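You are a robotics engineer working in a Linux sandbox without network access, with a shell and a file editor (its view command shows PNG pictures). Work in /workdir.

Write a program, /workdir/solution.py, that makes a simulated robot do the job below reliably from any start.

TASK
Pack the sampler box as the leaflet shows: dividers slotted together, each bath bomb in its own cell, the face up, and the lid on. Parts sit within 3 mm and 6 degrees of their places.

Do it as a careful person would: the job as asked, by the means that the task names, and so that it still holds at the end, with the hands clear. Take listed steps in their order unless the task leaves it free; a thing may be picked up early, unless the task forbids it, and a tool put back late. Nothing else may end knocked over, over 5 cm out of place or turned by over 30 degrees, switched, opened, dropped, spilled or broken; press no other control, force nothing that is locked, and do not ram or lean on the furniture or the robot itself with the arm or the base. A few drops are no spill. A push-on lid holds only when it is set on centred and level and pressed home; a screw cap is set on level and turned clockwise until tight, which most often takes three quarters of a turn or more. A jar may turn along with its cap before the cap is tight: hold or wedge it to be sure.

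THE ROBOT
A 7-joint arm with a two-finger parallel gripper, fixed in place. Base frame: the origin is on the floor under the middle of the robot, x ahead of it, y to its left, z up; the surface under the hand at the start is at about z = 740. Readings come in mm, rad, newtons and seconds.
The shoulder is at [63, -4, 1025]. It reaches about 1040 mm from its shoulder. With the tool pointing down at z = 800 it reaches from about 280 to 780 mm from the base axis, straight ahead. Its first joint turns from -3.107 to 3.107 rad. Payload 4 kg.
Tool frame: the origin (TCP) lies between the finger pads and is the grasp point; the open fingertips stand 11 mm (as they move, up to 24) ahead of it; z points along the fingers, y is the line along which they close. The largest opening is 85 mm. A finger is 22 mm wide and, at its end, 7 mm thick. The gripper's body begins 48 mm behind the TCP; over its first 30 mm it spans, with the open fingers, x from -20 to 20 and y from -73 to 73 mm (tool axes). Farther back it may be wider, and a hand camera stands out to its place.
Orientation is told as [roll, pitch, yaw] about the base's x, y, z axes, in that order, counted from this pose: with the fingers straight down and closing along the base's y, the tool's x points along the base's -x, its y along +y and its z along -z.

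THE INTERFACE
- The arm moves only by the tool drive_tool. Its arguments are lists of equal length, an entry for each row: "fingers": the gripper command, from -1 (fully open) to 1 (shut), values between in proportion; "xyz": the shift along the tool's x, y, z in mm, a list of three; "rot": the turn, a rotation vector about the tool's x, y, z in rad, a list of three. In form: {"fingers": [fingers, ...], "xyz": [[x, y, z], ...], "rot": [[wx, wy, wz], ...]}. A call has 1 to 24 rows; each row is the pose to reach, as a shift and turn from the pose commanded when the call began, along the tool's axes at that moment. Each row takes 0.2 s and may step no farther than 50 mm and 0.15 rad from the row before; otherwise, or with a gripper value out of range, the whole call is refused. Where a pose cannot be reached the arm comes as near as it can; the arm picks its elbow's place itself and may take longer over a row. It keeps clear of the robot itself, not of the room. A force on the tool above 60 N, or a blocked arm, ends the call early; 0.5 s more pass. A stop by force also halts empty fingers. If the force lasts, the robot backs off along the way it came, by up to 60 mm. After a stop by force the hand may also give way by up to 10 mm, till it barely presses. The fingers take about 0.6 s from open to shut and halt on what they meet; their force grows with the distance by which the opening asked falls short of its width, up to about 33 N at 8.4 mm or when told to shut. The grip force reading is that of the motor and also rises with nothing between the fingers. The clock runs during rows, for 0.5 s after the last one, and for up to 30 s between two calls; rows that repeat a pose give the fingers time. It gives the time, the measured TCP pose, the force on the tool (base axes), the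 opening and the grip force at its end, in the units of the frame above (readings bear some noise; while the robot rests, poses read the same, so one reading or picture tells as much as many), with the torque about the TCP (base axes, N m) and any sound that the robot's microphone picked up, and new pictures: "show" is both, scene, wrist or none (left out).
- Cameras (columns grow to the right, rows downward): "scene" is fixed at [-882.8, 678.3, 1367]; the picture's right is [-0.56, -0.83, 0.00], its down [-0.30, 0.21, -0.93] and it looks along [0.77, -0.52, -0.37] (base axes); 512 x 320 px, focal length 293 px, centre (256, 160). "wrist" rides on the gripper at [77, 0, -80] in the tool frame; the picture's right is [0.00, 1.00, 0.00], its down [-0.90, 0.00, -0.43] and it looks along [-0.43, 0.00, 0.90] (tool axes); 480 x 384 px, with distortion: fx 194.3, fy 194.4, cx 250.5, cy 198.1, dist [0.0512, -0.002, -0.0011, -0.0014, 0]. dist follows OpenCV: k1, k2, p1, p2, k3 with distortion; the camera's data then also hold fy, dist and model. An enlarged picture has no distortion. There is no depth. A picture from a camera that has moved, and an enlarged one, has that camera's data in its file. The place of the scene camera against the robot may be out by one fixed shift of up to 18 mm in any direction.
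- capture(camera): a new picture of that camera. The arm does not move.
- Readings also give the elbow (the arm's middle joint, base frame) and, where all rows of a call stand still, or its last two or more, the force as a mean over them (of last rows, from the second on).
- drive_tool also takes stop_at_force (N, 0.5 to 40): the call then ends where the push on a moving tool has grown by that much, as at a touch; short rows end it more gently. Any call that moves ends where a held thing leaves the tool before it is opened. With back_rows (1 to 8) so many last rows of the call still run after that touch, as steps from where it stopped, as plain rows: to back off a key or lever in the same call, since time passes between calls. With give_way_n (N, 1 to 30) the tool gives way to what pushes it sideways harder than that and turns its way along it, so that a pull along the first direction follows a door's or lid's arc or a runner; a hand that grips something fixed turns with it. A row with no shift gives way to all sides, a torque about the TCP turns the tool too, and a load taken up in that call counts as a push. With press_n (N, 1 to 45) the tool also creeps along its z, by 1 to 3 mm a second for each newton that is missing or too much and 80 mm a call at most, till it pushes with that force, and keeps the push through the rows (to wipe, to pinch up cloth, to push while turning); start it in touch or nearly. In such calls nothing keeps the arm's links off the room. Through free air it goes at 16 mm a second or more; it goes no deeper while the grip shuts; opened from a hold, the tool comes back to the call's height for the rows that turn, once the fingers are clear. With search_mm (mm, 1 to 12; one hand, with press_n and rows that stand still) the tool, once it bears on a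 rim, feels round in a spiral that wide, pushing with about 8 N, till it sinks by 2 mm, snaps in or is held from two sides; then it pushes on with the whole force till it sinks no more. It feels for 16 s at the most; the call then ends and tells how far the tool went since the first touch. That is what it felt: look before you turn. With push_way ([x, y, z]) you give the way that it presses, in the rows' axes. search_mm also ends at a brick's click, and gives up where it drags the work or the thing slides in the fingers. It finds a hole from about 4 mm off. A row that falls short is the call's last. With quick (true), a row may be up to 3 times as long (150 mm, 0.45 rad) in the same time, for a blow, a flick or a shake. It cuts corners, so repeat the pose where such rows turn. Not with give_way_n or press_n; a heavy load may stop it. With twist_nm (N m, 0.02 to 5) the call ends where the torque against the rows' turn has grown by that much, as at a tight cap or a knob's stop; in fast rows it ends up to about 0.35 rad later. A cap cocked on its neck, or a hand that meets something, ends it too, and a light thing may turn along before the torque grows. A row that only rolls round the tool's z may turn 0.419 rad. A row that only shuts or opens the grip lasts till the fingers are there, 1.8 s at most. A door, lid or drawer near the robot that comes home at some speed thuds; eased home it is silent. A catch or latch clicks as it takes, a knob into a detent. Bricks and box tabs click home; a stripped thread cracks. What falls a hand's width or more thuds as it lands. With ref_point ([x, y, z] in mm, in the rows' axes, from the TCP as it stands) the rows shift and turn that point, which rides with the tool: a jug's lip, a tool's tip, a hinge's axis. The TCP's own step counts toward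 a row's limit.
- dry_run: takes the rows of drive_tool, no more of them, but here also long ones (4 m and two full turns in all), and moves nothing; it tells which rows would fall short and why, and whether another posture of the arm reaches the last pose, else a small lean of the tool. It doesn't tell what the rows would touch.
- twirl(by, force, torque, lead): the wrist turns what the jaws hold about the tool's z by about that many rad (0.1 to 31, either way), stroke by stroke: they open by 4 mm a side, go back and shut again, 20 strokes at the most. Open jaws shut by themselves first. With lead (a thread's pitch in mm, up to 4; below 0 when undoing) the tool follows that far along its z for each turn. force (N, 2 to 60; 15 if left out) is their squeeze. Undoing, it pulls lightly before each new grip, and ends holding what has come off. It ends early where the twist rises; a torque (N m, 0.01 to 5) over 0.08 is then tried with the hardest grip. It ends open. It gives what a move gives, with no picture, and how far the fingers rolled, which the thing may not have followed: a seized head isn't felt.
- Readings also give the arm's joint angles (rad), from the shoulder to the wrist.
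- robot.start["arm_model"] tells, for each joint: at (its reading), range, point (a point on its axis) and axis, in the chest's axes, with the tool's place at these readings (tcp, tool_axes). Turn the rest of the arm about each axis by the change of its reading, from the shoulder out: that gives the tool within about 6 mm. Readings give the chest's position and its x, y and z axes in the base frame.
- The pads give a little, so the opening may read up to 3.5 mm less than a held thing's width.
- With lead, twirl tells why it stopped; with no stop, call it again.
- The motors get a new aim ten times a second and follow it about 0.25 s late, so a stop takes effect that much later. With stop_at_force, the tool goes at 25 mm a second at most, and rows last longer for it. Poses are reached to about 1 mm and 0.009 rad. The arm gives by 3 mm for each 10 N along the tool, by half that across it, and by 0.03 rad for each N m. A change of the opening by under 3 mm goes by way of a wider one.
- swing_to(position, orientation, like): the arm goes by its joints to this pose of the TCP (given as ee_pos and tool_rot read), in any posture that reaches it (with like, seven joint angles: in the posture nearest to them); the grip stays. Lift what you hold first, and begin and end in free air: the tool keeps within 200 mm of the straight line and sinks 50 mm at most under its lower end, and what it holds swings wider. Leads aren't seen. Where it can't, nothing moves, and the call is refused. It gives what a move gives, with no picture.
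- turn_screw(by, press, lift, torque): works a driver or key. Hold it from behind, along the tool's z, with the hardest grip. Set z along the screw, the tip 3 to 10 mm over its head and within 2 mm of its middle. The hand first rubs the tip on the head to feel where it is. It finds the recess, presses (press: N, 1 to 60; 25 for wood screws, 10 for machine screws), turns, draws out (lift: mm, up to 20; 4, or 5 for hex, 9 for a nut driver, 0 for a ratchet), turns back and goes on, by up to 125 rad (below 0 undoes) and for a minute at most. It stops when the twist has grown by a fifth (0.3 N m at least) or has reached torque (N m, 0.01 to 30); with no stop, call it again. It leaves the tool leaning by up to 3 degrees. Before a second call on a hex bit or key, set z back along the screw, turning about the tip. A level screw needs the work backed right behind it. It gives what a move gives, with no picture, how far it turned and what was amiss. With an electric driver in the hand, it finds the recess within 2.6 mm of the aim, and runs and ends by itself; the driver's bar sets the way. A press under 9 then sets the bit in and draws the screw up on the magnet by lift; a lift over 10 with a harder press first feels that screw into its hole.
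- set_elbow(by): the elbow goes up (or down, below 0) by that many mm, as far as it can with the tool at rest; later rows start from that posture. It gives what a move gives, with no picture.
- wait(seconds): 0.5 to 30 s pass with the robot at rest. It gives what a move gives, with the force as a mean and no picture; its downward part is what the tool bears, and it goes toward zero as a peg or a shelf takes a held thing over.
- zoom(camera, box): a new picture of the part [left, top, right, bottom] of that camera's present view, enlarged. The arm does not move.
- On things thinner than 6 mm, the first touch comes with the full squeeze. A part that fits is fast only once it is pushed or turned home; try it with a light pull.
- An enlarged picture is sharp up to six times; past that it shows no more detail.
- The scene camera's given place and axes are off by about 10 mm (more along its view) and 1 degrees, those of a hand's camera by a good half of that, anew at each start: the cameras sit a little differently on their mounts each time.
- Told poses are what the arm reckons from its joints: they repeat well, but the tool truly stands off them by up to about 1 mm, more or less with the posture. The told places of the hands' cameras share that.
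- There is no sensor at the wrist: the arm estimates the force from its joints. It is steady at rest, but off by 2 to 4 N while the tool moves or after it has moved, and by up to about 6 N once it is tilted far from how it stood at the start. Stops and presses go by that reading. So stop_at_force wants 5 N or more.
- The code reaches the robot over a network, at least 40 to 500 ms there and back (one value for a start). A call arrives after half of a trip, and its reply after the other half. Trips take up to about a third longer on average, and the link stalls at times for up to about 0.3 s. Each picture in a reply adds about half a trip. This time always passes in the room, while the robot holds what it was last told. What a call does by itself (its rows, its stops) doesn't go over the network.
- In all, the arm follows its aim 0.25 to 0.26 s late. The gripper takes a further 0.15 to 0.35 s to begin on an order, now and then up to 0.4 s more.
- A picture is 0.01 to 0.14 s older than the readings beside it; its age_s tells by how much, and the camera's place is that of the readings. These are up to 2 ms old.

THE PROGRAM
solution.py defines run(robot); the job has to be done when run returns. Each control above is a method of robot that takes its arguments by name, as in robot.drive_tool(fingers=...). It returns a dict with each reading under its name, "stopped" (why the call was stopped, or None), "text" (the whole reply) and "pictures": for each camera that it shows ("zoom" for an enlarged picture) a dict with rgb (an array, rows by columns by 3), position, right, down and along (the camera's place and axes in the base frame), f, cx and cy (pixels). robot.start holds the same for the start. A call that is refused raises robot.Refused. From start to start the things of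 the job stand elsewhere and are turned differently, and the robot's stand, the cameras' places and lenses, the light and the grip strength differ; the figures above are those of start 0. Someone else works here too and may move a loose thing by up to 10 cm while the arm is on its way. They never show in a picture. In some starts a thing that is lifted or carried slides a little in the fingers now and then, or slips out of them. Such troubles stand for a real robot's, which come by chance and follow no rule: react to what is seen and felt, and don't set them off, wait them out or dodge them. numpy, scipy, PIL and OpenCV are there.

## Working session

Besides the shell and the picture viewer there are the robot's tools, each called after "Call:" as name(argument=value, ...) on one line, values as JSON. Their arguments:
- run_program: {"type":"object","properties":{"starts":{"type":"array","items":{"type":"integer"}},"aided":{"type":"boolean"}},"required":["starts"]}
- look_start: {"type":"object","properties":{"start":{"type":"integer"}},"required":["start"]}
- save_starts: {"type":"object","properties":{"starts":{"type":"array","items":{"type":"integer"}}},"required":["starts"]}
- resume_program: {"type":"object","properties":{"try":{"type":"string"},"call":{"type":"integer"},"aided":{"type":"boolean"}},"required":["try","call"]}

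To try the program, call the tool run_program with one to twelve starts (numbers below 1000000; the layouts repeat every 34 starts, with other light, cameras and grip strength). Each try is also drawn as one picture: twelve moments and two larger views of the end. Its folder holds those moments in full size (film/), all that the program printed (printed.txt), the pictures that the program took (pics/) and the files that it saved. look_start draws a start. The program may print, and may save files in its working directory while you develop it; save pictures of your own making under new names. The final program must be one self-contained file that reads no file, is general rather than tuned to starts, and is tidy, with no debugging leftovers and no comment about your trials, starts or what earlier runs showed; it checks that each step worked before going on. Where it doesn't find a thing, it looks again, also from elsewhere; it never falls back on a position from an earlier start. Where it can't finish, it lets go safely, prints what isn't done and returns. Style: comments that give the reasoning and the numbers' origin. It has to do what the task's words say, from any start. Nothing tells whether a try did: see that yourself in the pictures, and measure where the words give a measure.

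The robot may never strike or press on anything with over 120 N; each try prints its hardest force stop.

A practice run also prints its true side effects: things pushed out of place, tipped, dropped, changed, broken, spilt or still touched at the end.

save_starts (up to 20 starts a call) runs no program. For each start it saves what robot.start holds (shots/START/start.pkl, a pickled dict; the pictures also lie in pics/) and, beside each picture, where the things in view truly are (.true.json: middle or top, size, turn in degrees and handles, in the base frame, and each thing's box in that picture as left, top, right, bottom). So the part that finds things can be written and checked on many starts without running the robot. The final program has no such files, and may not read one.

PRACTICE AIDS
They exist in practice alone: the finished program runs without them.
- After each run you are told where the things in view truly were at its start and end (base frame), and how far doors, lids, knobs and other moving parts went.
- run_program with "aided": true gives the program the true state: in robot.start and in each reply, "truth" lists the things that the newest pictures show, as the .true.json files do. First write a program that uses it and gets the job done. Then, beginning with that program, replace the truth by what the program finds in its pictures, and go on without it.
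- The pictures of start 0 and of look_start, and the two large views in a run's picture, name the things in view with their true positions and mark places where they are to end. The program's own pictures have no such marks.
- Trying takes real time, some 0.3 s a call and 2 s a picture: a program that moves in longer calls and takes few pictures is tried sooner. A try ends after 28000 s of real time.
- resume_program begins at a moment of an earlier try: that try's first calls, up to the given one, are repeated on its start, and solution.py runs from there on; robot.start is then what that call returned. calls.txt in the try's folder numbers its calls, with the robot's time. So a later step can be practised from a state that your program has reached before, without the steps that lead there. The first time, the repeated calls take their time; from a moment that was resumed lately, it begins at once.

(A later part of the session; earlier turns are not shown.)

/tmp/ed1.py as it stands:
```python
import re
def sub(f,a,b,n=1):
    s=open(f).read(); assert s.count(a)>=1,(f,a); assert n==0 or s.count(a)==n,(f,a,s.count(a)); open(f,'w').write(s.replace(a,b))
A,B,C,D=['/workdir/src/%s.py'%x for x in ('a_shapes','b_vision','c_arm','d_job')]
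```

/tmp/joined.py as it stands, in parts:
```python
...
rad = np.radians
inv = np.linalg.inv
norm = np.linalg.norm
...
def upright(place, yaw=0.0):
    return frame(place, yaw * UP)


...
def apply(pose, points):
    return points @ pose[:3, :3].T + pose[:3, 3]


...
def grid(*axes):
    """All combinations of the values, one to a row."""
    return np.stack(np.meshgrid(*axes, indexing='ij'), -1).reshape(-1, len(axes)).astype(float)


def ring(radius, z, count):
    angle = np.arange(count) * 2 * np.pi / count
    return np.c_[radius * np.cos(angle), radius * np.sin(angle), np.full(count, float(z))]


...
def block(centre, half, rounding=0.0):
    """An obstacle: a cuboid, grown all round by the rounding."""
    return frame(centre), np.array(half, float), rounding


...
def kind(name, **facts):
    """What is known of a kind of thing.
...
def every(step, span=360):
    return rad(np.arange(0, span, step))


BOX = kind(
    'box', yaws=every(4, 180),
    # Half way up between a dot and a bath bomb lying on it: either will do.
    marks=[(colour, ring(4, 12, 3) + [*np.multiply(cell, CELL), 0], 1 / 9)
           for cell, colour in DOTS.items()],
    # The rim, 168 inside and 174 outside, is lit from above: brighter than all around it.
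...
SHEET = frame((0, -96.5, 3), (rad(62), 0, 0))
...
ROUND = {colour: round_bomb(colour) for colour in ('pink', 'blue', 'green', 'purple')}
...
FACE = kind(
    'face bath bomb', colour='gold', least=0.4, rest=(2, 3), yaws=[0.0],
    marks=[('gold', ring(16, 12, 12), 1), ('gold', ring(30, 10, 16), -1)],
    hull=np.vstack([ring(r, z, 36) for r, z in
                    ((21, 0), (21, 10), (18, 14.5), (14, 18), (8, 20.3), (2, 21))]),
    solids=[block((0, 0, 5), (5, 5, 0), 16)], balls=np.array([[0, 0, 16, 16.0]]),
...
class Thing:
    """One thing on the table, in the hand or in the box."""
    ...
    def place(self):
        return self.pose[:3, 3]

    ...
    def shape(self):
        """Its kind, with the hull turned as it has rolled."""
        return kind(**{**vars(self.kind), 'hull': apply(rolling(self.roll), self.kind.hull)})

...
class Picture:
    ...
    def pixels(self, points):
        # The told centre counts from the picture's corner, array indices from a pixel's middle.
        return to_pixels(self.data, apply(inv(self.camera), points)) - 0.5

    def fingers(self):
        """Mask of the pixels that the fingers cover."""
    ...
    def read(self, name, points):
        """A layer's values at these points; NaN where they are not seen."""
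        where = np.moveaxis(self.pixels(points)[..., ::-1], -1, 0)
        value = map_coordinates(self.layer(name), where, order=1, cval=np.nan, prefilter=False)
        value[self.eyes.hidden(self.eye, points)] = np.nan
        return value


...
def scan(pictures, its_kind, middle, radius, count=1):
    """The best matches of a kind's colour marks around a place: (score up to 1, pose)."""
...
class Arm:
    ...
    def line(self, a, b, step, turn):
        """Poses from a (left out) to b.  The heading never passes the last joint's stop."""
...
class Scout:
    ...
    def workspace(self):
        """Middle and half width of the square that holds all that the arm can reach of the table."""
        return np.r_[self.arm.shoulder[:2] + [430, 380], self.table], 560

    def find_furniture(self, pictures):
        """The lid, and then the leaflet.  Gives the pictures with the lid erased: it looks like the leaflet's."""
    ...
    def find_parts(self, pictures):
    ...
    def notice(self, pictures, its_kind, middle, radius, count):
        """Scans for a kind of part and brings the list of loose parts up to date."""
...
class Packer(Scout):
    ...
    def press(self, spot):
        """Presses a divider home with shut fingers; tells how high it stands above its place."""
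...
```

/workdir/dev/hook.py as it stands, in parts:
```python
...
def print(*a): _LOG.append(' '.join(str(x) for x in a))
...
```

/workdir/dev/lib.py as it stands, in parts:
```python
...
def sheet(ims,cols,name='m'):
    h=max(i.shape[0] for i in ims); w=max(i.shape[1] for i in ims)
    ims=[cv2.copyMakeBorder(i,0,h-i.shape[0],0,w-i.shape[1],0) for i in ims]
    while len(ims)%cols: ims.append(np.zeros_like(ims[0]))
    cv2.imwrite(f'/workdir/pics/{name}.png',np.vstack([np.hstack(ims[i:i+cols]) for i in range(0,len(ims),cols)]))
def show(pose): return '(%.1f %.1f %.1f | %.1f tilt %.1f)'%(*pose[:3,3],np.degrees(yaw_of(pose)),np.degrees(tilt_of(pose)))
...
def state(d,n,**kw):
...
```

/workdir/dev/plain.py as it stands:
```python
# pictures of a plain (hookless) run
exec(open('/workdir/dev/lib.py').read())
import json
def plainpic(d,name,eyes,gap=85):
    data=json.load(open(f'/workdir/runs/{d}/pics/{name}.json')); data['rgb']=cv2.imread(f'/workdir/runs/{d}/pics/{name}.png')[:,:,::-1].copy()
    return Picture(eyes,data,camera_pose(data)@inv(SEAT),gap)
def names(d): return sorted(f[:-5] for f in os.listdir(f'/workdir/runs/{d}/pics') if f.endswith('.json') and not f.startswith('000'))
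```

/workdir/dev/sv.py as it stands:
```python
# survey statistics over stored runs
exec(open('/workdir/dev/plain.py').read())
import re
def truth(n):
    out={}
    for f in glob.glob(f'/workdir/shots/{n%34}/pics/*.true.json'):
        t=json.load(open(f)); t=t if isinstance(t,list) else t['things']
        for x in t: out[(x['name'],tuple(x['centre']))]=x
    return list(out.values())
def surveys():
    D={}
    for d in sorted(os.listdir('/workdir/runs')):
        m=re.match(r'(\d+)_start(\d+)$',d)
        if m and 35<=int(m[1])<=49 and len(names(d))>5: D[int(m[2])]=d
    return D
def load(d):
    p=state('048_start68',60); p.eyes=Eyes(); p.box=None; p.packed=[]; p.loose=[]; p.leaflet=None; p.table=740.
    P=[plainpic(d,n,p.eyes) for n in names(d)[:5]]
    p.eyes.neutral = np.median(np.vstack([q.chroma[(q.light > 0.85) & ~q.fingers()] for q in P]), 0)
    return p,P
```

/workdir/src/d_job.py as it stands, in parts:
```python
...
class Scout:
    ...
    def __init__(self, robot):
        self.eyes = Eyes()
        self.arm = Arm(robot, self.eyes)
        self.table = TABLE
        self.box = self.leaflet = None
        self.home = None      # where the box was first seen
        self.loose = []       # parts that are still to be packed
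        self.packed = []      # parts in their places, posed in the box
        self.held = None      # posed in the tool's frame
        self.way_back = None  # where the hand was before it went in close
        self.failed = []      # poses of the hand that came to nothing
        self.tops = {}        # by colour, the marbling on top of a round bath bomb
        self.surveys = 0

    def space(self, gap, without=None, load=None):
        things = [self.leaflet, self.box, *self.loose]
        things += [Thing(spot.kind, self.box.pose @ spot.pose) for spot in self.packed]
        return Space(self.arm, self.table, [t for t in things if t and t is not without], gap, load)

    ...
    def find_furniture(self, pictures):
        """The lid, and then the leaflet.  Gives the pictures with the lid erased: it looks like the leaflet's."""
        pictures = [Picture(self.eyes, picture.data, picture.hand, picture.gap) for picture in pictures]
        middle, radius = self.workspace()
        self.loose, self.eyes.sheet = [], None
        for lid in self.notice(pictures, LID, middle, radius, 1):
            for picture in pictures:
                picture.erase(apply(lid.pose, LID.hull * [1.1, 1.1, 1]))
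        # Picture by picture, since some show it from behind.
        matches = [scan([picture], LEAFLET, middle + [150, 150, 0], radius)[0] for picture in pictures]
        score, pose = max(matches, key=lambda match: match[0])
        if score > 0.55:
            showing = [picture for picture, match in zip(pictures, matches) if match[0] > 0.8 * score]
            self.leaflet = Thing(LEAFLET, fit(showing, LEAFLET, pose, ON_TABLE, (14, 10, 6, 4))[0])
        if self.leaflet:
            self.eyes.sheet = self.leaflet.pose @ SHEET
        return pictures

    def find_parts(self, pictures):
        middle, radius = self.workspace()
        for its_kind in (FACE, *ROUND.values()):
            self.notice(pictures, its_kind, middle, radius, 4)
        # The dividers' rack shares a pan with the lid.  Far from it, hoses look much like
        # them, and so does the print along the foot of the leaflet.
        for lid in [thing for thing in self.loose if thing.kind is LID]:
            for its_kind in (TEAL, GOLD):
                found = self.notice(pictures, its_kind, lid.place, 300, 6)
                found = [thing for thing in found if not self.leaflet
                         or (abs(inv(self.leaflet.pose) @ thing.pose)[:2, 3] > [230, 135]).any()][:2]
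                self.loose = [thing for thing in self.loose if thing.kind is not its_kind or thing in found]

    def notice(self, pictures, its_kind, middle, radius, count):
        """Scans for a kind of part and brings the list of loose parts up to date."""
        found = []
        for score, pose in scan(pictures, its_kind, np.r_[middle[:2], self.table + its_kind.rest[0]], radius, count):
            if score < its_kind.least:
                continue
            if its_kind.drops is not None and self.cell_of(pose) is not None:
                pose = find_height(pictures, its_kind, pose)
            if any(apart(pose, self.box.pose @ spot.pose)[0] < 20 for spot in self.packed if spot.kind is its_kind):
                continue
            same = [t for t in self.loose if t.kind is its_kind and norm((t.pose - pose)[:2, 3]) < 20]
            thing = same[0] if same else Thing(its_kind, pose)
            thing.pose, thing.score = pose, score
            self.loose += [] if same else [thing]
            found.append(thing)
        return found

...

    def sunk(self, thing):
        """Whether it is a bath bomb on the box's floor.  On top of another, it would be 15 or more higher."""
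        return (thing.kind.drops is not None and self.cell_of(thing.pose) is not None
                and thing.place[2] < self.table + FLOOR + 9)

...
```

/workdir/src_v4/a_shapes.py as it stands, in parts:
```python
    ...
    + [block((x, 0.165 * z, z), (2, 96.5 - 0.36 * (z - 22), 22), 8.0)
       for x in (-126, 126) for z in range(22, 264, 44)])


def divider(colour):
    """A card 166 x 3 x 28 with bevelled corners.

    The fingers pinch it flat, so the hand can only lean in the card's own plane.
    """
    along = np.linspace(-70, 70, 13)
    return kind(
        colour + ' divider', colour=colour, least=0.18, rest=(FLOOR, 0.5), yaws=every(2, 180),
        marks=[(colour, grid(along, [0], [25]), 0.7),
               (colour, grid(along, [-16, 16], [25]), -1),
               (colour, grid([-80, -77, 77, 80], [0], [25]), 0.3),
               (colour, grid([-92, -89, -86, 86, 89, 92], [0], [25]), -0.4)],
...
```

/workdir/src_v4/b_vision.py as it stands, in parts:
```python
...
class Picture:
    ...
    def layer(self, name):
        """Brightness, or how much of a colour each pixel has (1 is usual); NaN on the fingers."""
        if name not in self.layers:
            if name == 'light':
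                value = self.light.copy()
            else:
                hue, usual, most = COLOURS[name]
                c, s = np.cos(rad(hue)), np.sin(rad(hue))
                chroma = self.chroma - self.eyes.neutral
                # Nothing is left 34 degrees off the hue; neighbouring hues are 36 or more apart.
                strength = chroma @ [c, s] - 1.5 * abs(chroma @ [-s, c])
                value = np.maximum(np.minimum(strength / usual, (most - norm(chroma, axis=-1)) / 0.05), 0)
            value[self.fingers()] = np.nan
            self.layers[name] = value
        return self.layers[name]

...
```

```bash
cd /workdir; cat > /tmp/t10.py <<'E'
exec(open('/workdir/dev/sv.py').read())
D=surveys(); out=[]
old_top=top_view
def new_top(pictures, layer, xy, z):
    points = np.dstack([xy, np.full(xy.shape[:2], z)])
    total, weights = 0.0, 1e-12
    for picture in pictures:
        value = np.minimum(picture.read(layer, points), 1)
        if 'sound' not in picture.layers:
            picture.layers['sound']=cv2.GaussianBlur((picture.data['rgb'].max(2)<248).astype(np.float32),(0,0),1.0)
        weight = np.isfinite(value) * (100 / norm(points - picture.eye, axis=-1)) ** 6*(0.02+np.nan_to_num(picture.read('sound',points))**3)
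        total, weights = total + weight * np.nan_to_num(value), weights + weight
    view = (total / weights).astype(np.float32)
    return 0.8 * view + 0.2 * cv2.GaussianBlur(view, (0, 0), 2)
part=int(sys.argv[1])
for n,d in list(D.items())[part::2]:
    p,P=load(d); T=truth(n)
    Q=p.find_furniture(P); mid,rad_=p.workspace()
    B=np.array([x['centre'][:2] for x in T if 'mini' in x['name']])
    clip=[float((q.data['rgb'].max(2)>=248).mean()) for q in P]
    for k in (FACE,*ROUND.values()):
        for mode,f in (('old',old_top),('new',new_top)):
            top_view=f
            for s,pose in scan(Q,k,np.r_[mid[:2],742],rad_,4):
                if s<0.35: continue
                pts=pose[:3,3]+np.vstack([ring(r,0,16) for r in (34,44)])
                L=np.array([q.read('light',pts) for q in Q]); 
                L=np.nanmax(np.vstack([L,np.full((1,len(pts)),-1)]),0); L=L[L>=0]
                out.append(dict(n=n,mode=mode,kind=k.colour,s=s,xy=pose[:2,3],dist=norm(B-pose[:2,3],axis=1).min(),L=L,clip=clip,r=norm(pose[:2,3]-p.arm.shoulder[:2])))
    top_view=old_top
pickle.dump(out,open(f'/tmp/sv{part}.pkl','wb'))
E
time (python3 /tmp/t10.py 0 2>/dev/null & python3 /tmp/t10.py 1 2>&1 | tail -3; wait)
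```

```text
real	2m39.475s
user	4m46.742s
sys	0m26.003s
```

```bash
cd /workdir; python3 - <<'E'
import pickle,numpy as np
O=pickle.load(open('/tmp/sv0.pkl','rb'))+pickle.load(open('/tmp/sv1.pkl','rb'))
for mode in ('old','new'):
    T=[o for o in O if o['mode']==mode and o['dist']<18]
    F=[o for o in O if o['mode']==mode and o['dist']>=18 and o['s']>(0.4 if o['kind']=='gold' else 0.45)]
    print(mode,len(T),'true score pct',np.percentile([o['s'] for o in T],[0,1,3,10,50]).round(2),'dark share pct',np.percentile([(o['L']<0.55).mean() for o in T],[50,90,99,100]).round(2))
    print(' lowest',[(o['n'],o['kind'],round(o['s'],2)) for o in sorted(T,key=lambda o:o['s'])[:10]])
    if mode=='new':
      for o in sorted(F,key=lambda o:-o['s']): print('  ',o['n'],o['n']%34,o['kind'],round(o['s'],2),o['xy'].round(),round(o['r']),'dark %.2f'%(o['L']<0.55).mean(),len(o['L']))
print(sorted({(o['n'],round(max(o['clip']),2)) for o in O},key=lambda x:-x[1])[:12])
E
```

```text
old 646 true score pct [0.36 0.47 0.53 0.64 0.82] dark share pct [0.   0.   0.25 0.66]
 lowest [(52, 'gold', 0.36), (52, 'green', 0.38), (33, 'blue', 0.44), (52, 'pink', 0.44), (32, 'gold', 0.46), (30, 'gold', 0.47), (47, 'blue', 0.47), (31, 'gold', 0.47), (90, 'blue', 0.48), (51, 'gold', 0.48)]
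new 644 true score pct [0.36 0.47 0.56 0.66 0.82] dark share pct [0.   0.   0.25 0.66]
 lowest [(52, 'gold', 0.36), (52, 'green', 0.37), (33, 'gold', 0.38), (52, 'pink', 0.44), (32, 'gold', 0.46), (30, 'gold', 0.47), (31, 'gold', 0.47), (47, 'blue', 0.47), (51, 'gold', 0.48), (15, 'gold', 0.48)]
   2 2 purple 0.93 [451. 155.] 421 dark 0.00 32
   70 2 purple 0.93 [457. 149.] 424 dark 0.00 32
   36 2 purple 0.92 [454. 152.] 422 dark 0.00 32
   70 2 pink 0.92 [394. 182.] 380 dark 0.00 32
   29 29 purple 0.92 [505. 602.] 749 dark 0.00 32
   77 9 purple 0.91 [109. 542.] 544 dark 0.00 32
   27 27 pink 0.9 [505. 164.] 474 dark 0.00 32
   2 2 pink 0.9 [388. 188.] 378 dark 0.00 32
   9 9 purple 0.9 [103. 539.] 541 dark 0.00 32
   43 9 purple 0.89 [106. 539.] 541 dark 0.00 32
   36 2 pink 0.88 [391. 185.] 379 dark 0.00 32
   74 6 pink 0.87 [157. 380.] 392 dark 0.12 32
   20 20 green 0.86 [574. 107.] 525 dark 0.00 32
   7 7 purple 0.85 [454. 608.] 724 dark 0.00 32
   88 20 green 0.85 [574. 110.] 526 dark 0.00 32
   54 20 green 0.83 [583.  98.] 532 dark 0.00 32
   40 6 pink 0.81 [151. 380.] 391 dark 0.19 32
   43 9 green 0.8 [232. 356.] 395 dark 0.00 32
   77 9 green 0.8 [232. 362.] 401 dark 0.00 32
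   43 9 green 0.8 [244. 446.] 482 dark 0.00 32
   77 9 green 0.78 [244. 449.] 485 dark 0.00 32
   9 9 green 0.76 [229. 362.] 400 dark 0.00 32
   9 9 green 0.74 [238. 449.] 483 dark 0.00 32
   31 31 green 0.7 [169. 467.] 480 dark 0.00 32
   53 19 gold 0.67 [172. 653.] 663 dark 0.00 32
   76 8 pink 0.64 [382. 266.] 418 dark 0.00 32
   77 9 blue 0.62 [448. 932.] 1010 dark 0.66 32
   48 14 blue 0.62 [439. 932.] 1006 dark 0.59 32
   19 19 blue 0.6 [403. 911.] 973 dark 0.66 32
   33 33 green 0.6 [511. 665.] 804 dark 0.00 32
   90 22 blue 0.59 [409. 911.] 976 dark 0.56 32
   73 5 blue 0.58 [412. 905.] 971 dark 0.56 32
   34 0 blue 0.58 [412. 824.] 896 dark 0.53 32
   22 22 blue 0.58 [406. 905.] 969 dark 0.59 32
   32 32 blue 0.58 [484. 896.] 991 dark 0.56 32
   90 22 blue 0.58 [262. 923.] 945 dark 0.25 32
   87 19 purple 0.58 [379. 305.] 441 dark 0.00 32
   78 10 blue 0.57 [523. 938.] 1046 dark 0.56 32
   18 18 blue 0.57 [364. 881.] 932 dark 0.62 32
   66 32 blue 0.56 [487. 893.] 990 dark 0.53 32
   88 20 blue 0.56 [622. 932.] 1088 dark 0.53 32
   4 4 blue 0.56 [532. 938.] 1050 dark 0.59 32
   33 33 purple 0.56 [670. 269.] 667 dark 0.00 32
   7 7 blue 0.56 [463. 896.] 982 dark 0.53 32
   81 13 blue 0.55 [379. 884.] 940 dark 0.28 32
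   34 0 blue 0.55 [427. 917.] 988 dark 0.84 32
   26 26 blue 0.55 [640. 929.] 1095 dark 0.47 32
   66 32 blue 0.55 [343. 911.] 954 dark 0.34 32
   12 12 blue 0.55 [322. 932.] 968 dark 0.19 32
   72 4 blue 0.55 [514. 932.] 1037 dark 0.56 32
   16 16 blue 0.55 [553. 893.] 1020 dark 0.56 32
   9 9 blue 0.55 [436. 926.] 999 dark 0.56 32
   14 14 blue 0.55 [445. 938.] 1014 dark 0.50 32
   25 25 blue 0.55 [484. 893.] 989 dark 0.56 32
   86 18 blue 0.54 [373. 872.] 926 dark 0.62 32
   77 9 blue 0.54 [364. 890.] 940 dark 0.19 32
   42 8 blue 0.53 [328. 929.] 967 dark 0.19 32
   28 28 blue 0.53 [448. 881.] 963 dark 0.59 32
   68 0 blue 0.53 [433. 911.] 984 dark 0.88 32
   86 18 blue 0.53 [430. 899.] 972 dark 0.88 32
   73 5 blue 0.53 [265. 917.] 940 dark 0.22 32
   83 15 blue 0.53 [487. 824.] 928 dark 0.53 32
   43 9 blue 0.53 [448. 932.] 1010 dark 0.56 32
   41 7 blue 0.53 [484. 899.] 994 dark 0.53 32
   87 19 blue 0.53 [409. 905.] 970 dark 0.62 32
   70 2 blue 0.53 [454. 863.] 949 dark 0.59 32
   88 20 blue 0.53 [403. 845.] 912 dark 0.31 32
   10 10 blue 0.53 [526. 932.] 1042 dark 0.56 32
   87 19 gold 0.53 [169. 653.] 662 dark 0.00 32
   53 19 blue 0.53 [415. 908.] 975 dark 0.56 32
   50 16 blue 0.53 [556. 905.] 1032 dark 0.50 32
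   80 12 blue 0.53 [322. 923.] 959 dark 0.22 32
   23 23 blue 0.52 [436. 905.] 980 dark 0.81 32
   37 3 blue 0.52 [388. 938.] 994 dark 0.78 32
   2 2 blue 0.52 [442. 869.] 949 dark 0.69 32
   33 33 purple 0.52 [601. 344.] 641 dark 0.00 32
   81 13 blue 0.52 [526. 866.] 983 dark 0.53 32
   29 29 blue 0.52 [490. 893.] 991 dark 0.56 32
   27 27 blue 0.52 [532. 923.] 1037 dark 0.66 32
   55 21 blue 0.52 [541. 935.] 1051 dark 0.56 32
   44 10 blue 0.52 [517. 938.] 1043 dark 0.56 32
   26 26 blue 0.52 [418. 842.] 915 dark 0.28 32
   39 5 blue 0.52 [412. 896.] 963 dark 0.59 32
   75 7 blue 0.52 [340. 929.] 970 dark 0.28 32
   14 14 blue 0.52 [364. 893.] 943 dark 0.19 32
   22 22 blue 0.52 [262. 917.] 939 dark 0.25 32
   71 3 blue 0.52 [379. 902.] 957 dark 0.91 32
   16 16 blue 0.52 [412. 911.] 977 dark 0.34 32
   21 21 blue 0.52 [499. 830.] 939 dark 0.56 32
   36 2 blue 0.52 [451. 875.] 958 dark 0.59 32
   89 21 blue 0.52 [523. 932.] 1041 dark 0.75 32
   74 6 blue 0.52 [484. 827.] 929 dark 0.59 32
   83 15 blue 0.52 [535. 926.] 1041 dark 0.59 32
   76 8 blue 0.52 [334. 926.] 966 dark 0.22 32
   58 24 blue 0.52 [532. 908.] 1023 dark 0.66 32
   35 1 blue 0.52 [517. 905.] 1014 dark 0.59 32
   84 16 blue 0.51 [550. 893.] 1019 dark 0.53 32
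   69 1 blue 0.51 [532. 935.] 1047 dark 0.75 32
   68 0 blue 0.51 [412. 827.] 899 dark 0.53 32
   67 33 blue 0.51 [556. 893.] 1022 dark 0.47 32
   15 15 blue 0.51 [520. 905.] 1015 dark 0.56 32
   23 23 blue 0.51 [373. 875.] 929 dark 0.59 32
   38 4 blue 0.51 [442. 902.] 980 dark 0.19 32
   54 20 blue 0.51 [421. 836.] 911 dark 0.16 32
   79 11 blue 0.51 [391. 935.] 992 dark 0.22 32
   75 7 blue 0.51 [487. 914.] 1009 dark 0.59 32
   10 10 blue 0.51 [439. 890.] 967 dark 0.19 32
   13 13 blue 0.51 [523. 857.] 974 dark 0.56 32
   71 3 blue 0.5 [187. 911.] 920 dark 0.25 32
   49 15 blue 0.5 [538. 935.] 1050 dark 0.69 32
   53 19 blue 0.5 [271. 923.] 947 dark 0.25 32
   74 6 blue 0.5 [523. 932.] 1041 dark 0.72 32
   19 19 blue 0.5 [262. 920.] 942 dark 0.34 32
   37 3 blue 0.5 [337. 902.] 944 dark 0.59 32
   27 27 blue 0.5 [490. 824.] 929 dark 0.53 32
   40 6 blue 0.5 [517. 923.] 1030 dark 0.75 32
   41 7 blue 0.5 [340. 914.] 956 dark 0.31 32
   55 21 blue 0.5 [496. 830.] 938 dark 0.53 32
   4 4 blue 0.5 [448. 896.] 976 dark 0.19 32
   13 13 blue 0.49 [379. 875.] 931 dark 0.28 32
   49 15 blue 0.49 [493. 830.] 936 dark 0.56 32
   18 18 blue 0.49 [220. 884.] 898 dark 0.31 32
   67 33 blue 0.49 [415. 911.] 978 dark 0.31 32
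   50 16 blue 0.49 [412. 923.] 988 dark 0.31 32
   21 21 blue 0.49 [577. 917.] 1053 dark 0.53 32
   52 18 blue 0.49 [388. 938.] 994 dark 1.00 32
   58 24 blue 0.49 [493. 815.] 923 dark 0.56 32
   15 15 blue 0.49 [478. 815.] 916 dark 0.44 32
   32 32 blue 0.49 [346. 911.] 955 dark 0.31 32
   30 30 blue 0.49 [520. 863.] 978 dark 0.56 32
   87 19 blue 0.49 [265. 920.] 943 dark 0.25 32
   82 14 blue 0.49 [364. 905.] 955 dark 0.19 32
   7 7 blue 0.49 [382. 851.] 910 dark 0.22 32
   35 1 blue 0.49 [481. 815.] 917 dark 0.56 32
   45 11 blue 0.49 [406. 923.] 986 dark 0.22 32
   19 19 gold 0.49 [163. 653.] 661 dark 0.00 32
   89 21 blue 0.49 [484. 830.] 932 dark 0.59 32
   33 33 blue 0.49 [550. 887.] 1013 dark 0.50 32
   20 20 blue 0.48 [412. 833.] 904 dark 0.16 32
   11 11 blue 0.48 [394. 926.] 984 dark 0.19 32
   29 29 blue 0.48 [346. 911.] 955 dark 0.31 32
   52 18 blue 0.48 [379. 857.] 914 dark 0.69 32
   53 19 purple 0.48 [445. 221.] 444 dark 0.00 32
   40 6 blue 0.48 [478. 824.] 924 dark 0.62 32
   20 20 blue 0.48 [556. 818.] 957 dark 0.47 32
   28 28 blue 0.47 [298. 896.] 927 dark 0.22 32
   25 25 blue 0.47 [343. 908.] 951 dark 0.31 32
   88 20 gold 0.47 [331. 914.] 953 dark 0.19 32
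   78 10 blue 0.47 [439. 896.] 973 dark 0.19 32
   69 1 blue 0.47 [490. 830.] 935 dark 0.56 32
   21 21 gold 0.47 [274. 914.] 939 dark 0.12 32
   39 5 blue 0.47 [265. 908.] 931 dark 0.22 32
   9 9 blue 0.47 [355. 884.] 932 dark 0.22 32
   48 14 blue 0.47 [361. 884.] 934 dark 0.22 32
   33 33 blue 0.46 [406. 902.] 966 dark 0.28 32
   84 16 blue 0.46 [409. 908.] 973 dark 0.28 32
   43 9 blue 0.46 [364. 887.] 938 dark 0.19 32
   46 12 blue 0.46 [316. 938.] 972 dark 0.19 32
   72 4 blue 0.46 [433. 890.] 965 dark 0.19 32
   44 10 blue 0.45 [433. 896.] 971 dark 0.19 32
   30 30 gold 0.45 [316. 938.] 972 dark 0.22 32
   54 20 gold 0.45 [355. 899.] 946 dark 0.22 32
   34 0 gold 0.44 [193. 902.] 912 dark 0.06 32
   20 20 gold 0.44 [337. 905.] 946 dark 0.12 32
   69 1 gold 0.44 [274. 908.] 933 dark 0.12 32
   13 13 gold 0.44 [313. 938.] 972 dark 0.19 32
   68 0 gold 0.44 [190. 908.] 917 dark 0.06 32
   26 26 gold 0.43 [343. 917.] 960 dark 0.19 32
   31 31 gold 0.43 [202. 893.] 904 dark 0.19 32
   35 1 gold 0.43 [262. 899.] 921 dark 0.06 32
   52 18 gold 0.42 [172. 926.] 933 dark 0.12 32
   58 24 gold 0.42 [271. 899.] 923 dark 0.06 32
   15 15 gold 0.42 [265. 896.] 919 dark 0.06 32
   55 21 gold 0.42 [280. 908.] 934 dark 0.06 32
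   47 13 gold 0.42 [610. 290.] 622 dark 0.31 32
   89 21 gold 0.41 [271. 911.] 935 dark 0.12 32
   83 15 gold 0.41 [277. 902.] 928 dark 0.12 32
[(90, 0.36), (33, 0.29), (80, 0.23), (73, 0.15), (55, 0.1), (15, 0.08), (48, 0.08), (30, 0.08), (53, 0.07), (58, 0.07), (39, 0.06), (7, 0.05)]
```

```bash
cd /workdir; cat > /tmp/t11.py <<'E'
exec(open('/workdir/dev/sv.py').read())
D=surveys(); ims=[]
for n in (90,85,34,88,52,83,33,80):
    p,P=load(D[n]); T=truth(n)
    ax=np.arange(-700,701,4.); mid=p.workspace()[0]
    pts=np.dstack([np.stack(np.meshgrid(mid[0]+ax,mid[1]+100+ax,indexing='ij'),-1),np.full((len(ax),)*2,745.)])
    L=np.array([q.read('light',pts) for q in P]); L=np.nanmax(np.concatenate([L,np.full((1,*L.shape[1:]),-1)]),0)
    im=cv2.cvtColor((np.clip(L,0,1.2)*210).astype(np.uint8),cv2.COLOR_GRAY2BGR); im[L<0]=(90,40,0); im[(L>=0)&(L<0.5)]=(0,0,200)
    for x in T:
        if 'mini' in x['name']: cv2.circle(im,(int((x['centre'][1]-mid[1]-100+700)/4),int((x['centre'][0]-mid[0]+700)/4)),5,(0,255,0),1)
    cv2.putText(im,str(n),(5,15),0,.5,(255,255,255)); ims.append(im)
sheet(ims,4)
E
python3 /tmp/t11.py 2>&1 | tail -3
```

```text
(no output)
```

View /workdir/pics/m.png

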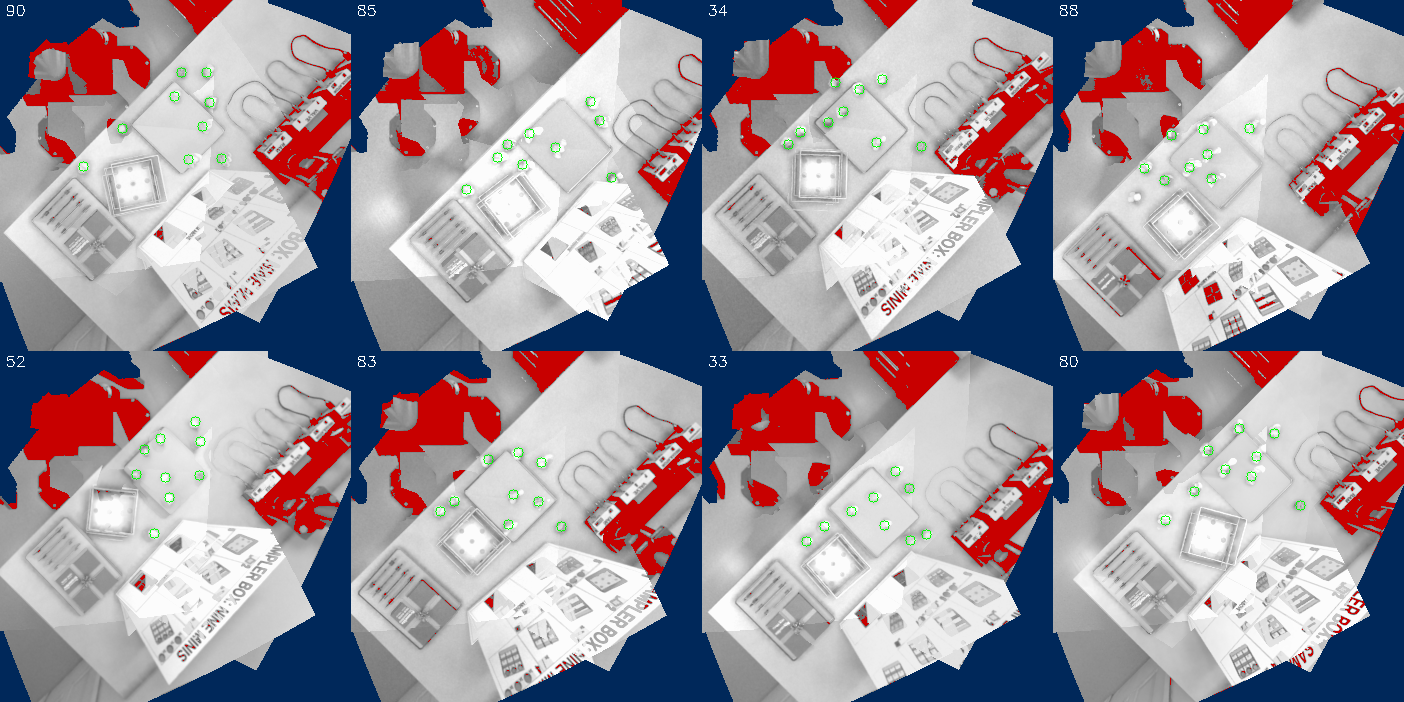

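```bash
cd /workdir; cat > /tmp/t12.py <<'E'
exec(open('/workdir/dev/sv.py').read())
d='048_start68'; p=state(d,60)
P=[plainpic(d,n,p.eyes) for n in names(d)[:5]]
ims=[]
for q in (P[3],P[4]):
    ims.append(cv2.resize(q.data['rgb'][:,:,::-1],None,fx=1.5,fy=1.5,interpolation=cv2.INTER_CUBIC))
F=upright((420,800,740),rad(135))
for q in (P[3],P[4]):
    u,v=np.meshgrid(np.arange(620,-100,-1.),np.arange(-400,176,1.))
    pts=apply(F,np.dstack([u,v,np.full(u.shape,6.)])); px=q.pixels(pts).astype(np.float32)
    im=cv2.remap(q.data['rgb'][:,:,::-1],px[...,0],px[...,1],cv2.INTER_CUBIC)
    for a in range(-100,621,100):
        cv2.line(im,(620-a,0),(620-a,576),(0,255,255),1); cv2.putText(im,str(a),(622-a,570),0,.4,(0,0,255))
    for b in range(-400,176,100):
        cv2.line(im,(0,b+400),(720,b+400),(0,255,255),1); cv2.putText(im,str(b),(2,b+412),0,.4,(0,0,255))
    ims.append(im); print(apply(inv(F),q.eye))
sheet(ims,2)
E
python3 /tmp/t12.py 2>&1 | tail -3
```

```text
[-92.12794718 236.55424039 506.97173826]
[7.35911809e-02 4.58183543e+02 4.98008006e+02]
```

View /workdir/pics/m.png

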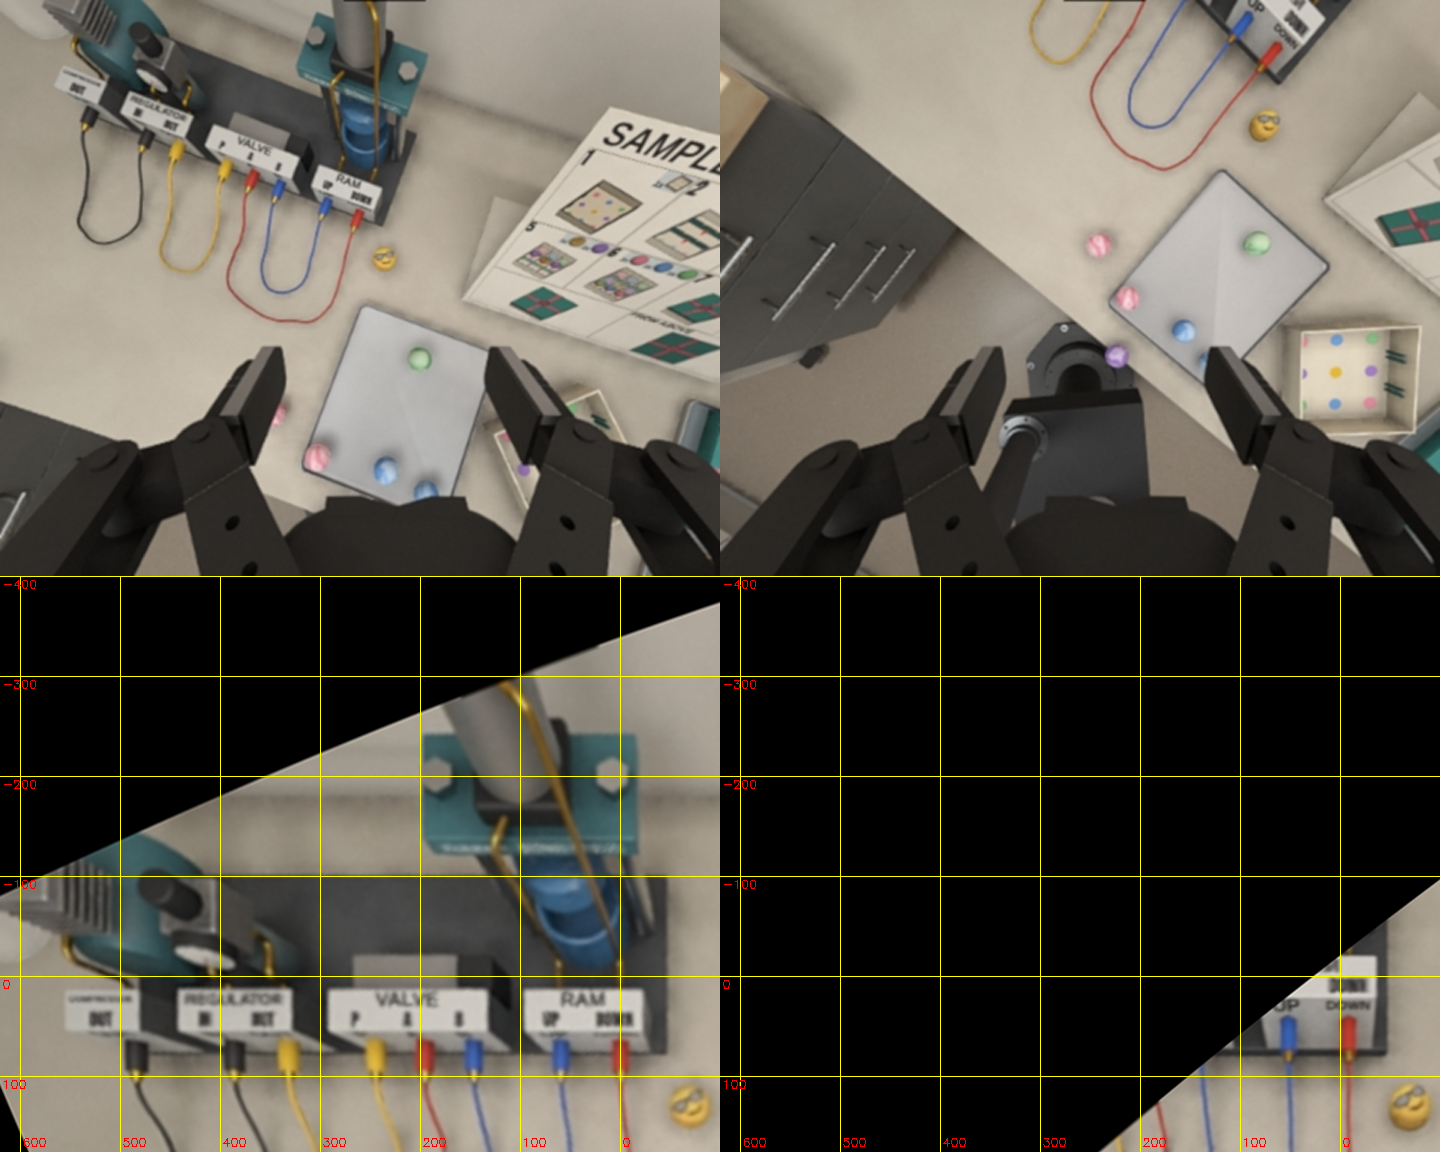

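```bash
cd /workdir; cp -r src src_v5; cat > /tmp/e1.py <<'E'
exec(open('/tmp/ed1.py').read())
sub(A,'''       for x in (-126, 126) for z in range(22, 264, 44)])

''','''       for x in (-126, 126) for z in range(22, 264, 44)])

# The air press is no part of the job, but its ram and plugs have the bath bombs' colours.  It
# stands on a dark plate of 546 x 176; the origin is that plate's front corner by the ram.
# Along the front are low boxes with white tops and plugs, behind them the ram and the pump.
PRESS = kind(
    'air press', yaws=every(3),
    marks=[('dark', np.vstack([grid([8], [-10, -50, -90, -130], [6]), grid([135, 300], [-12], [6]),
                               grid([180, 230, 280], [-120, -160], [6])]), 1),
           ('dark', np.vstack([grid([-15], [-10, -50, -90, -130], [0]), grid([15, 135, 300], [15], [0])]), -1),
           ('dark', grid([35, 95, 170, 270], [-45], [50]), -0.5)],
    solids=[block((273, -73, 30), (273, 103, 30)), block((273, -118, 190), (273, 58, 190))])

''')
sub(B,'''        """Brightness, or how much of a colour each pixel has (1 is usual); NaN on the fingers."""''',
'''        """Brightness, darkness, or how much of a colour each pixel has (1 is usual); NaN on the fingers."""''')
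sub(B,'''                value = self.light.copy()
''','''                value = self.light.copy()
            elif name == 'dark':  # the press's plate has 0.3 to 0.4 of the table's brightness
                value = np.clip((0.65 - self.light) / 0.2, 0, 1)
''')
sub(D,"self.box = self.leaflet = None","self.box = self.leaflet = self.air_press = None")
sub(D,"things = [self.leaflet, self.box, *self.loose]","things = [self.leaflet, self.air_press, self.box, *self.loose]")
sub(D,'''"""The lid, and then the leaflet.  Gives the pictures with the lid erased: it looks like the leaflet's."""''',
'''"""The lid, the leaflet and the press.  Gives the pictures with the lid erased: it looks like the leaflet's."""''')
sub(D,'''            self.eyes.sheet = self.leaflet.pose @ SHEET
        return pictures''','''            self.eyes.sheet = self.leaflet.pose @ SHEET
        score, pose = scan(pictures, PRESS, middle + [150, 150, 0], radius)[0]
        if score > 0.6:
            self.air_press = Thing(PRESS, pose)
        return pictures''')
sub(D,"self.notice(pictures, its_kind, middle, radius, 4)","self.notice(pictures, its_kind, middle, radius, 7)")
sub(D,'''            if score < its_kind.least:
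                continue
''','''            if score < its_kind.least or self.at_press(pose):
                continue
''')
sub(D,'''    def sunk(self, thing):''','''    def at_press(self, pose):
        """Whether a pose lies on the press, its plugs included, or behind it."""
        x, y = (inv(self.air_press.pose) @ pose)[:2, 3] if self.air_press else (-np.inf, 0)
        return x > -10 and y < 40

    def sunk(self, thing):''')
E
python3 /tmp/e1.py; cat > /tmp/t13.py <<'E'
exec(open('/workdir/dev/sv.py').read())
D=surveys(); part=int(sys.argv[1]); ims=[]
for n,d in list(D.items())[part::2]:
    p,P=load(d); T=truth(n); p.air_press=None
    t0=time.time(); Q=p.find_furniture(P); mid,r=p.workspace()
    two=scan(Q,PRESS,mid+[150,150,0],r,40); s,pose=two[0]; other=[s2 for s2,q in two if norm((q-pose)[:2,3])>150][:1]
    p.box=Thing(BOX,upright((5000,0,740))); p.find_parts(Q)
    B=np.array([x['centre'] for x in T if 'mini' in x['name']]); loc=apply(inv(pose),B)[:,:2]
    near=loc[np.argmin(norm(np.maximum(loc*[-1,1]-[0,30],0),axis=1))]
    bombs=[t for t in p.loose if t.kind.drops is not None]
    print(n,n%34,'%.2f'%s,np.round(other,2),show(pose)[:-10],'nearest',near.round(),len(bombs),[(t.kind.colour,round(t.score,2),t.place[:2].round().tolist()) for t in bombs if t.score<0.62 and norm(B[:,:2]-t.place[:2],axis=1).min()>20],flush=True)
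E
(python3 /tmp/t13.py 0 >/tmp/o0 2>&1 & python3 /tmp/t13.py 1 >/tmp/o1 2>&1; wait); sort -k2,2n /tmp/o0 /tmp/o1
```

```text
34 0 0.92 [0.7] (391.1 704.0 740.0 | 135.0 nearest [-24.  42.] 9 []
68 0 0.94 [0.71] (394.1 704.0 740.0 | 135.0 nearest [-22.  45.] 9 []
35 1 0.94 [0.75] (460.1 698.0 740.0 | 135.0 nearest [-22.  62.] 9 []
69 1 0.94 [0.67] (466.1 713.0 740.0 | 135.0 nearest [-28.  76.] 9 []
2 2 0.93 [0.67] (418.1 752.0 740.0 | 135.0 nearest [-203.   21.] 9 []
36 2 0.87 [0.7] (433.1 758.0 740.0 | 135.0 nearest [-197.   35.] 9 []
70 2 0.96 [0.69] (433.1 743.0 740.0 | 135.0 nearest [-186.   25.] 9 []
37 3 0.91 [0.64] (319.1 776.0 740.0 | 135.0 nearest [-62. 153.] 9 []
71 3 0.93 [0.66] (313.1 782.0 740.0 | 135.0 nearest [-71. 153.] 9 []
38 4 0.82 [0.59] (496.1 827.0 740.0 | 132.0 nearest [-91.  53.] 9 []
4 4 0.86 [0.58] (499.1 821.0 740.0 | 132.0 nearest [-85.  51.] 9 []
72 4 0.97 [0.58] (496.1 818.0 740.0 | 135.0 nearest [-82.  51.] 9 []
39 5 0.96 [0.71] (391.1 776.0 740.0 | 135.0 nearest [-170.   35.] 9 []
73 5 0.93 [0.68] (391.1 785.0 740.0 | 135.0 nearest [-176.   42.] 9 []
40 6 0.94 [0.72] (460.1 704.0 740.0 | 135.0 nearest [-127.  182.] 9 []
74 6 0.93 [0.7] (463.1 710.0 740.0 | 135.0 nearest [-129.  188.] 9 []
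41 7 0.97 [0.68] (466.1 779.0 740.0 | 135.0 nearest [-123.  115.] 9 []
7 7 0.97 [0.68] (445.1 776.0 740.0 | 135.0 nearest [-136.   98.] 9 []
75 7 0.90 [0.66] (466.1 797.0 740.0 | 135.0 nearest [-136.  127.] 9 []
42 8 0.95 [0.58] (394.1 854.0 740.0 | 135.0 nearest [-57.  73.] 9 []
76 8 0.94 [0.61] (400.1 851.0 740.0 | 135.0 nearest [-51.  75.] 9 []
43 9 0.97 [0.66] (430.1 812.0 740.0 | 135.0 nearest [-147.   93.] 9 []
77 9 0.95 [0.67] (433.1 815.0 740.0 | 135.0 nearest [-147.   98.] 9 []
9 9 0.97 [0.69] (424.1 809.0 740.0 | 135.0 nearest [-149.   87.] 9 []
10 10 0.93 [0.59] (493.1 815.0 740.0 | 132.0 nearest [ -7. 110.] 9 []
44 10 0.96 [0.58] (499.1 821.0 740.0 | 135.0 nearest [ -1. 119.] 9 []
78 10 0.93 [0.58] (493.1 818.0 740.0 | 132.0 nearest [ -9. 112.] 9 []
11 11 0.84 [0.6] (448.1 851.0 740.0 | 132.0 nearest [-50.  59.] 9 []
45 11 0.84 [0.59] (457.1 848.0 740.0 | 132.0 nearest [-42.  64.] 9 []
79 11 0.77 [0.57] (469.1 857.0 740.0 | 141.0 nearest [-28.  84.] 9 []
12 12 0.89 [0.61] (388.1 851.0 740.0 | 132.0 nearest [-76.  39.] 9 []
46 12 0.90 [0.59] (394.1 854.0 740.0 | 135.0 nearest [-71.  49.] 9 []
80 12 0.89 [0.57] (391.1 845.0 740.0 | 135.0 nearest [-67.  40.] 9 []
13 13 0.97 [0.68] (502.1 743.0 740.0 | 135.0 nearest [-57. 180.] 9 []
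47 13 0.60 [0.58] (451.1 89.0 740.0 | -174.0 nearest [ 209. -447.] 8 [('gold', 0.42, [610.0, 290.0])]
81 13 0.83 [0.69] (511.1 752.0 740.0 | 135.0 nearest [-57. 193.] 9 []
14 14 0.94 [0.6] (427.1 821.0 740.0 | 135.0 nearest [-135.   46.] 9 []
48 14 0.96 [0.65] (427.1 809.0 740.0 | 135.0 nearest [-127.   38.] 9 []
82 14 0.89 [0.59] (427.1 827.0 740.0 | 132.0 nearest [-142.   43.] 9 []
15 15 0.94 [0.67] (466.1 695.0 740.0 | 135.0 nearest [-71.  32.] 9 []
49 15 0.91 [0.68] (469.1 713.0 740.0 | 135.0 nearest [-82.  47.] 9 []
83 15 0.93 [0.68] (469.1 704.0 740.0 | 135.0 nearest [-76.  40.] 9 []
16 16 0.96 [0.62] (538.1 776.0 740.0 | 135.0 nearest [-109.  113.] 9 []
50 16 0.93 [0.6] (535.1 791.0 740.0 | 135.0 nearest [-122.  122.] 9 []
84 16 0.97 [0.61] (532.1 776.0 740.0 | 135.0 nearest [-113.  109.] 9 []
17 17 0.56 [0.52] (667.1 836.0 740.0 | 153.0 nearest [143.  88.] 9 []
51 17 0.55 [0.55] (514.1 779.0 740.0 | 123.0 nearest [ 44. -12.] 9 []
85 17 0.55 [0.53] (97.1 599.0 740.0 | -141.0 nearest [-165.  -44.] 9 []
18 18 0.90 [0.67] (346.1 755.0 740.0 | 135.0 nearest [-85. 166.] 9 []
52 18 0.87 [0.64] (361.1 734.0 740.0 | 135.0 nearest [-59. 161.] 6 []
86 18 0.91 [0.66] (352.1 749.0 740.0 | 135.0 nearest [-76. 166.] 9 []
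19 19 0.90 [0.71] (388.1 785.0 740.0 | 135.0 nearest [-159.  161.] 9 [('gold', 0.5, [163.0, 653.0])]
53 19 0.92 [0.68] (397.1 794.0 740.0 | 135.0 nearest [-159.  173.] 9 []
87 19 0.94 [0.7] (388.1 785.0 740.0 | 135.0 nearest [-159.  161.] 9 [('gold', 0.58, [166.0, 650.0])]
20 20 0.94 [0.63] (535.1 701.0 740.0 | 135.0 nearest [ 67. 260.] 9 []
54 20 0.91 [0.62] (547.1 701.0 740.0 | 135.0 nearest [ 75. 269.] 9 []
88 20 0.88 [0.66] (526.1 713.0 740.0 | 135.0 nearest [ 52. 262.] 9 []
21 21 0.81 [0.67] (475.1 710.0 740.0 | 135.0 nearest [-1. 98.] 9 []
55 21 0.89 [0.65] (472.1 710.0 740.0 | 135.0 nearest [-3. 96.] 9 []
89 21 0.94 [0.69] (460.1 719.0 740.0 | 135.0 nearest [-18.  94.] 9 []
22 22 0.90 [0.7] (388.1 785.0 740.0 | 135.0 nearest [-110.   57.] 9 []
90 22 0.91 [0.69] (388.1 791.0 740.0 | 135.0 nearest [-114.   61.] 9 []
23 23 0.87 [0.66] (367.1 755.0 740.0 | 138.0 nearest [-155.   86.] 9 []
58 24 0.89 [0.72] (475.1 695.0 740.0 | 135.0 nearest [-71.  93.] 9 []
25 25 0.97 [0.68] (466.1 773.0 740.0 | 135.0 nearest [-163.   -1.] 9 []
26 26 0.91 [0.63] (544.1 707.0 740.0 | 135.0 nearest [-153.  118.] 9 []
27 27 0.93 [0.69] (469.1 707.0 740.0 | 135.0 nearest [-32. 151.] 9 []
28 28 0.92 [0.69] (424.1 764.0 740.0 | 135.0 nearest [-124.   88.] 9 []
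29 29 0.96 [0.68] (469.1 779.0 740.0 | 135.0 nearest [-102.  288.] 9 []
30 30 0.95 [0.68] (505.1 743.0 740.0 | 135.0 nearest [-126.  161.] 9 []
31 31 0.93 [0.67] (457.1 632.0 740.0 | 135.0 nearest [-123.   51.] 9 []
32 32 0.95 [0.69] (472.1 773.0 740.0 | 135.0 nearest [-157.   11.] 9 []
66 32 0.97 [0.68] (469.1 776.0 740.0 | 135.0 nearest [-161.   11.] 9 []
33 33 0.97 [0.64] (529.1 770.0 740.0 | 135.0 nearest [-63.  67.] 8 []
67 33 0.96 [0.6] (541.1 779.0 740.0 | 135.0 nearest [-61.  82.] 9 []
```

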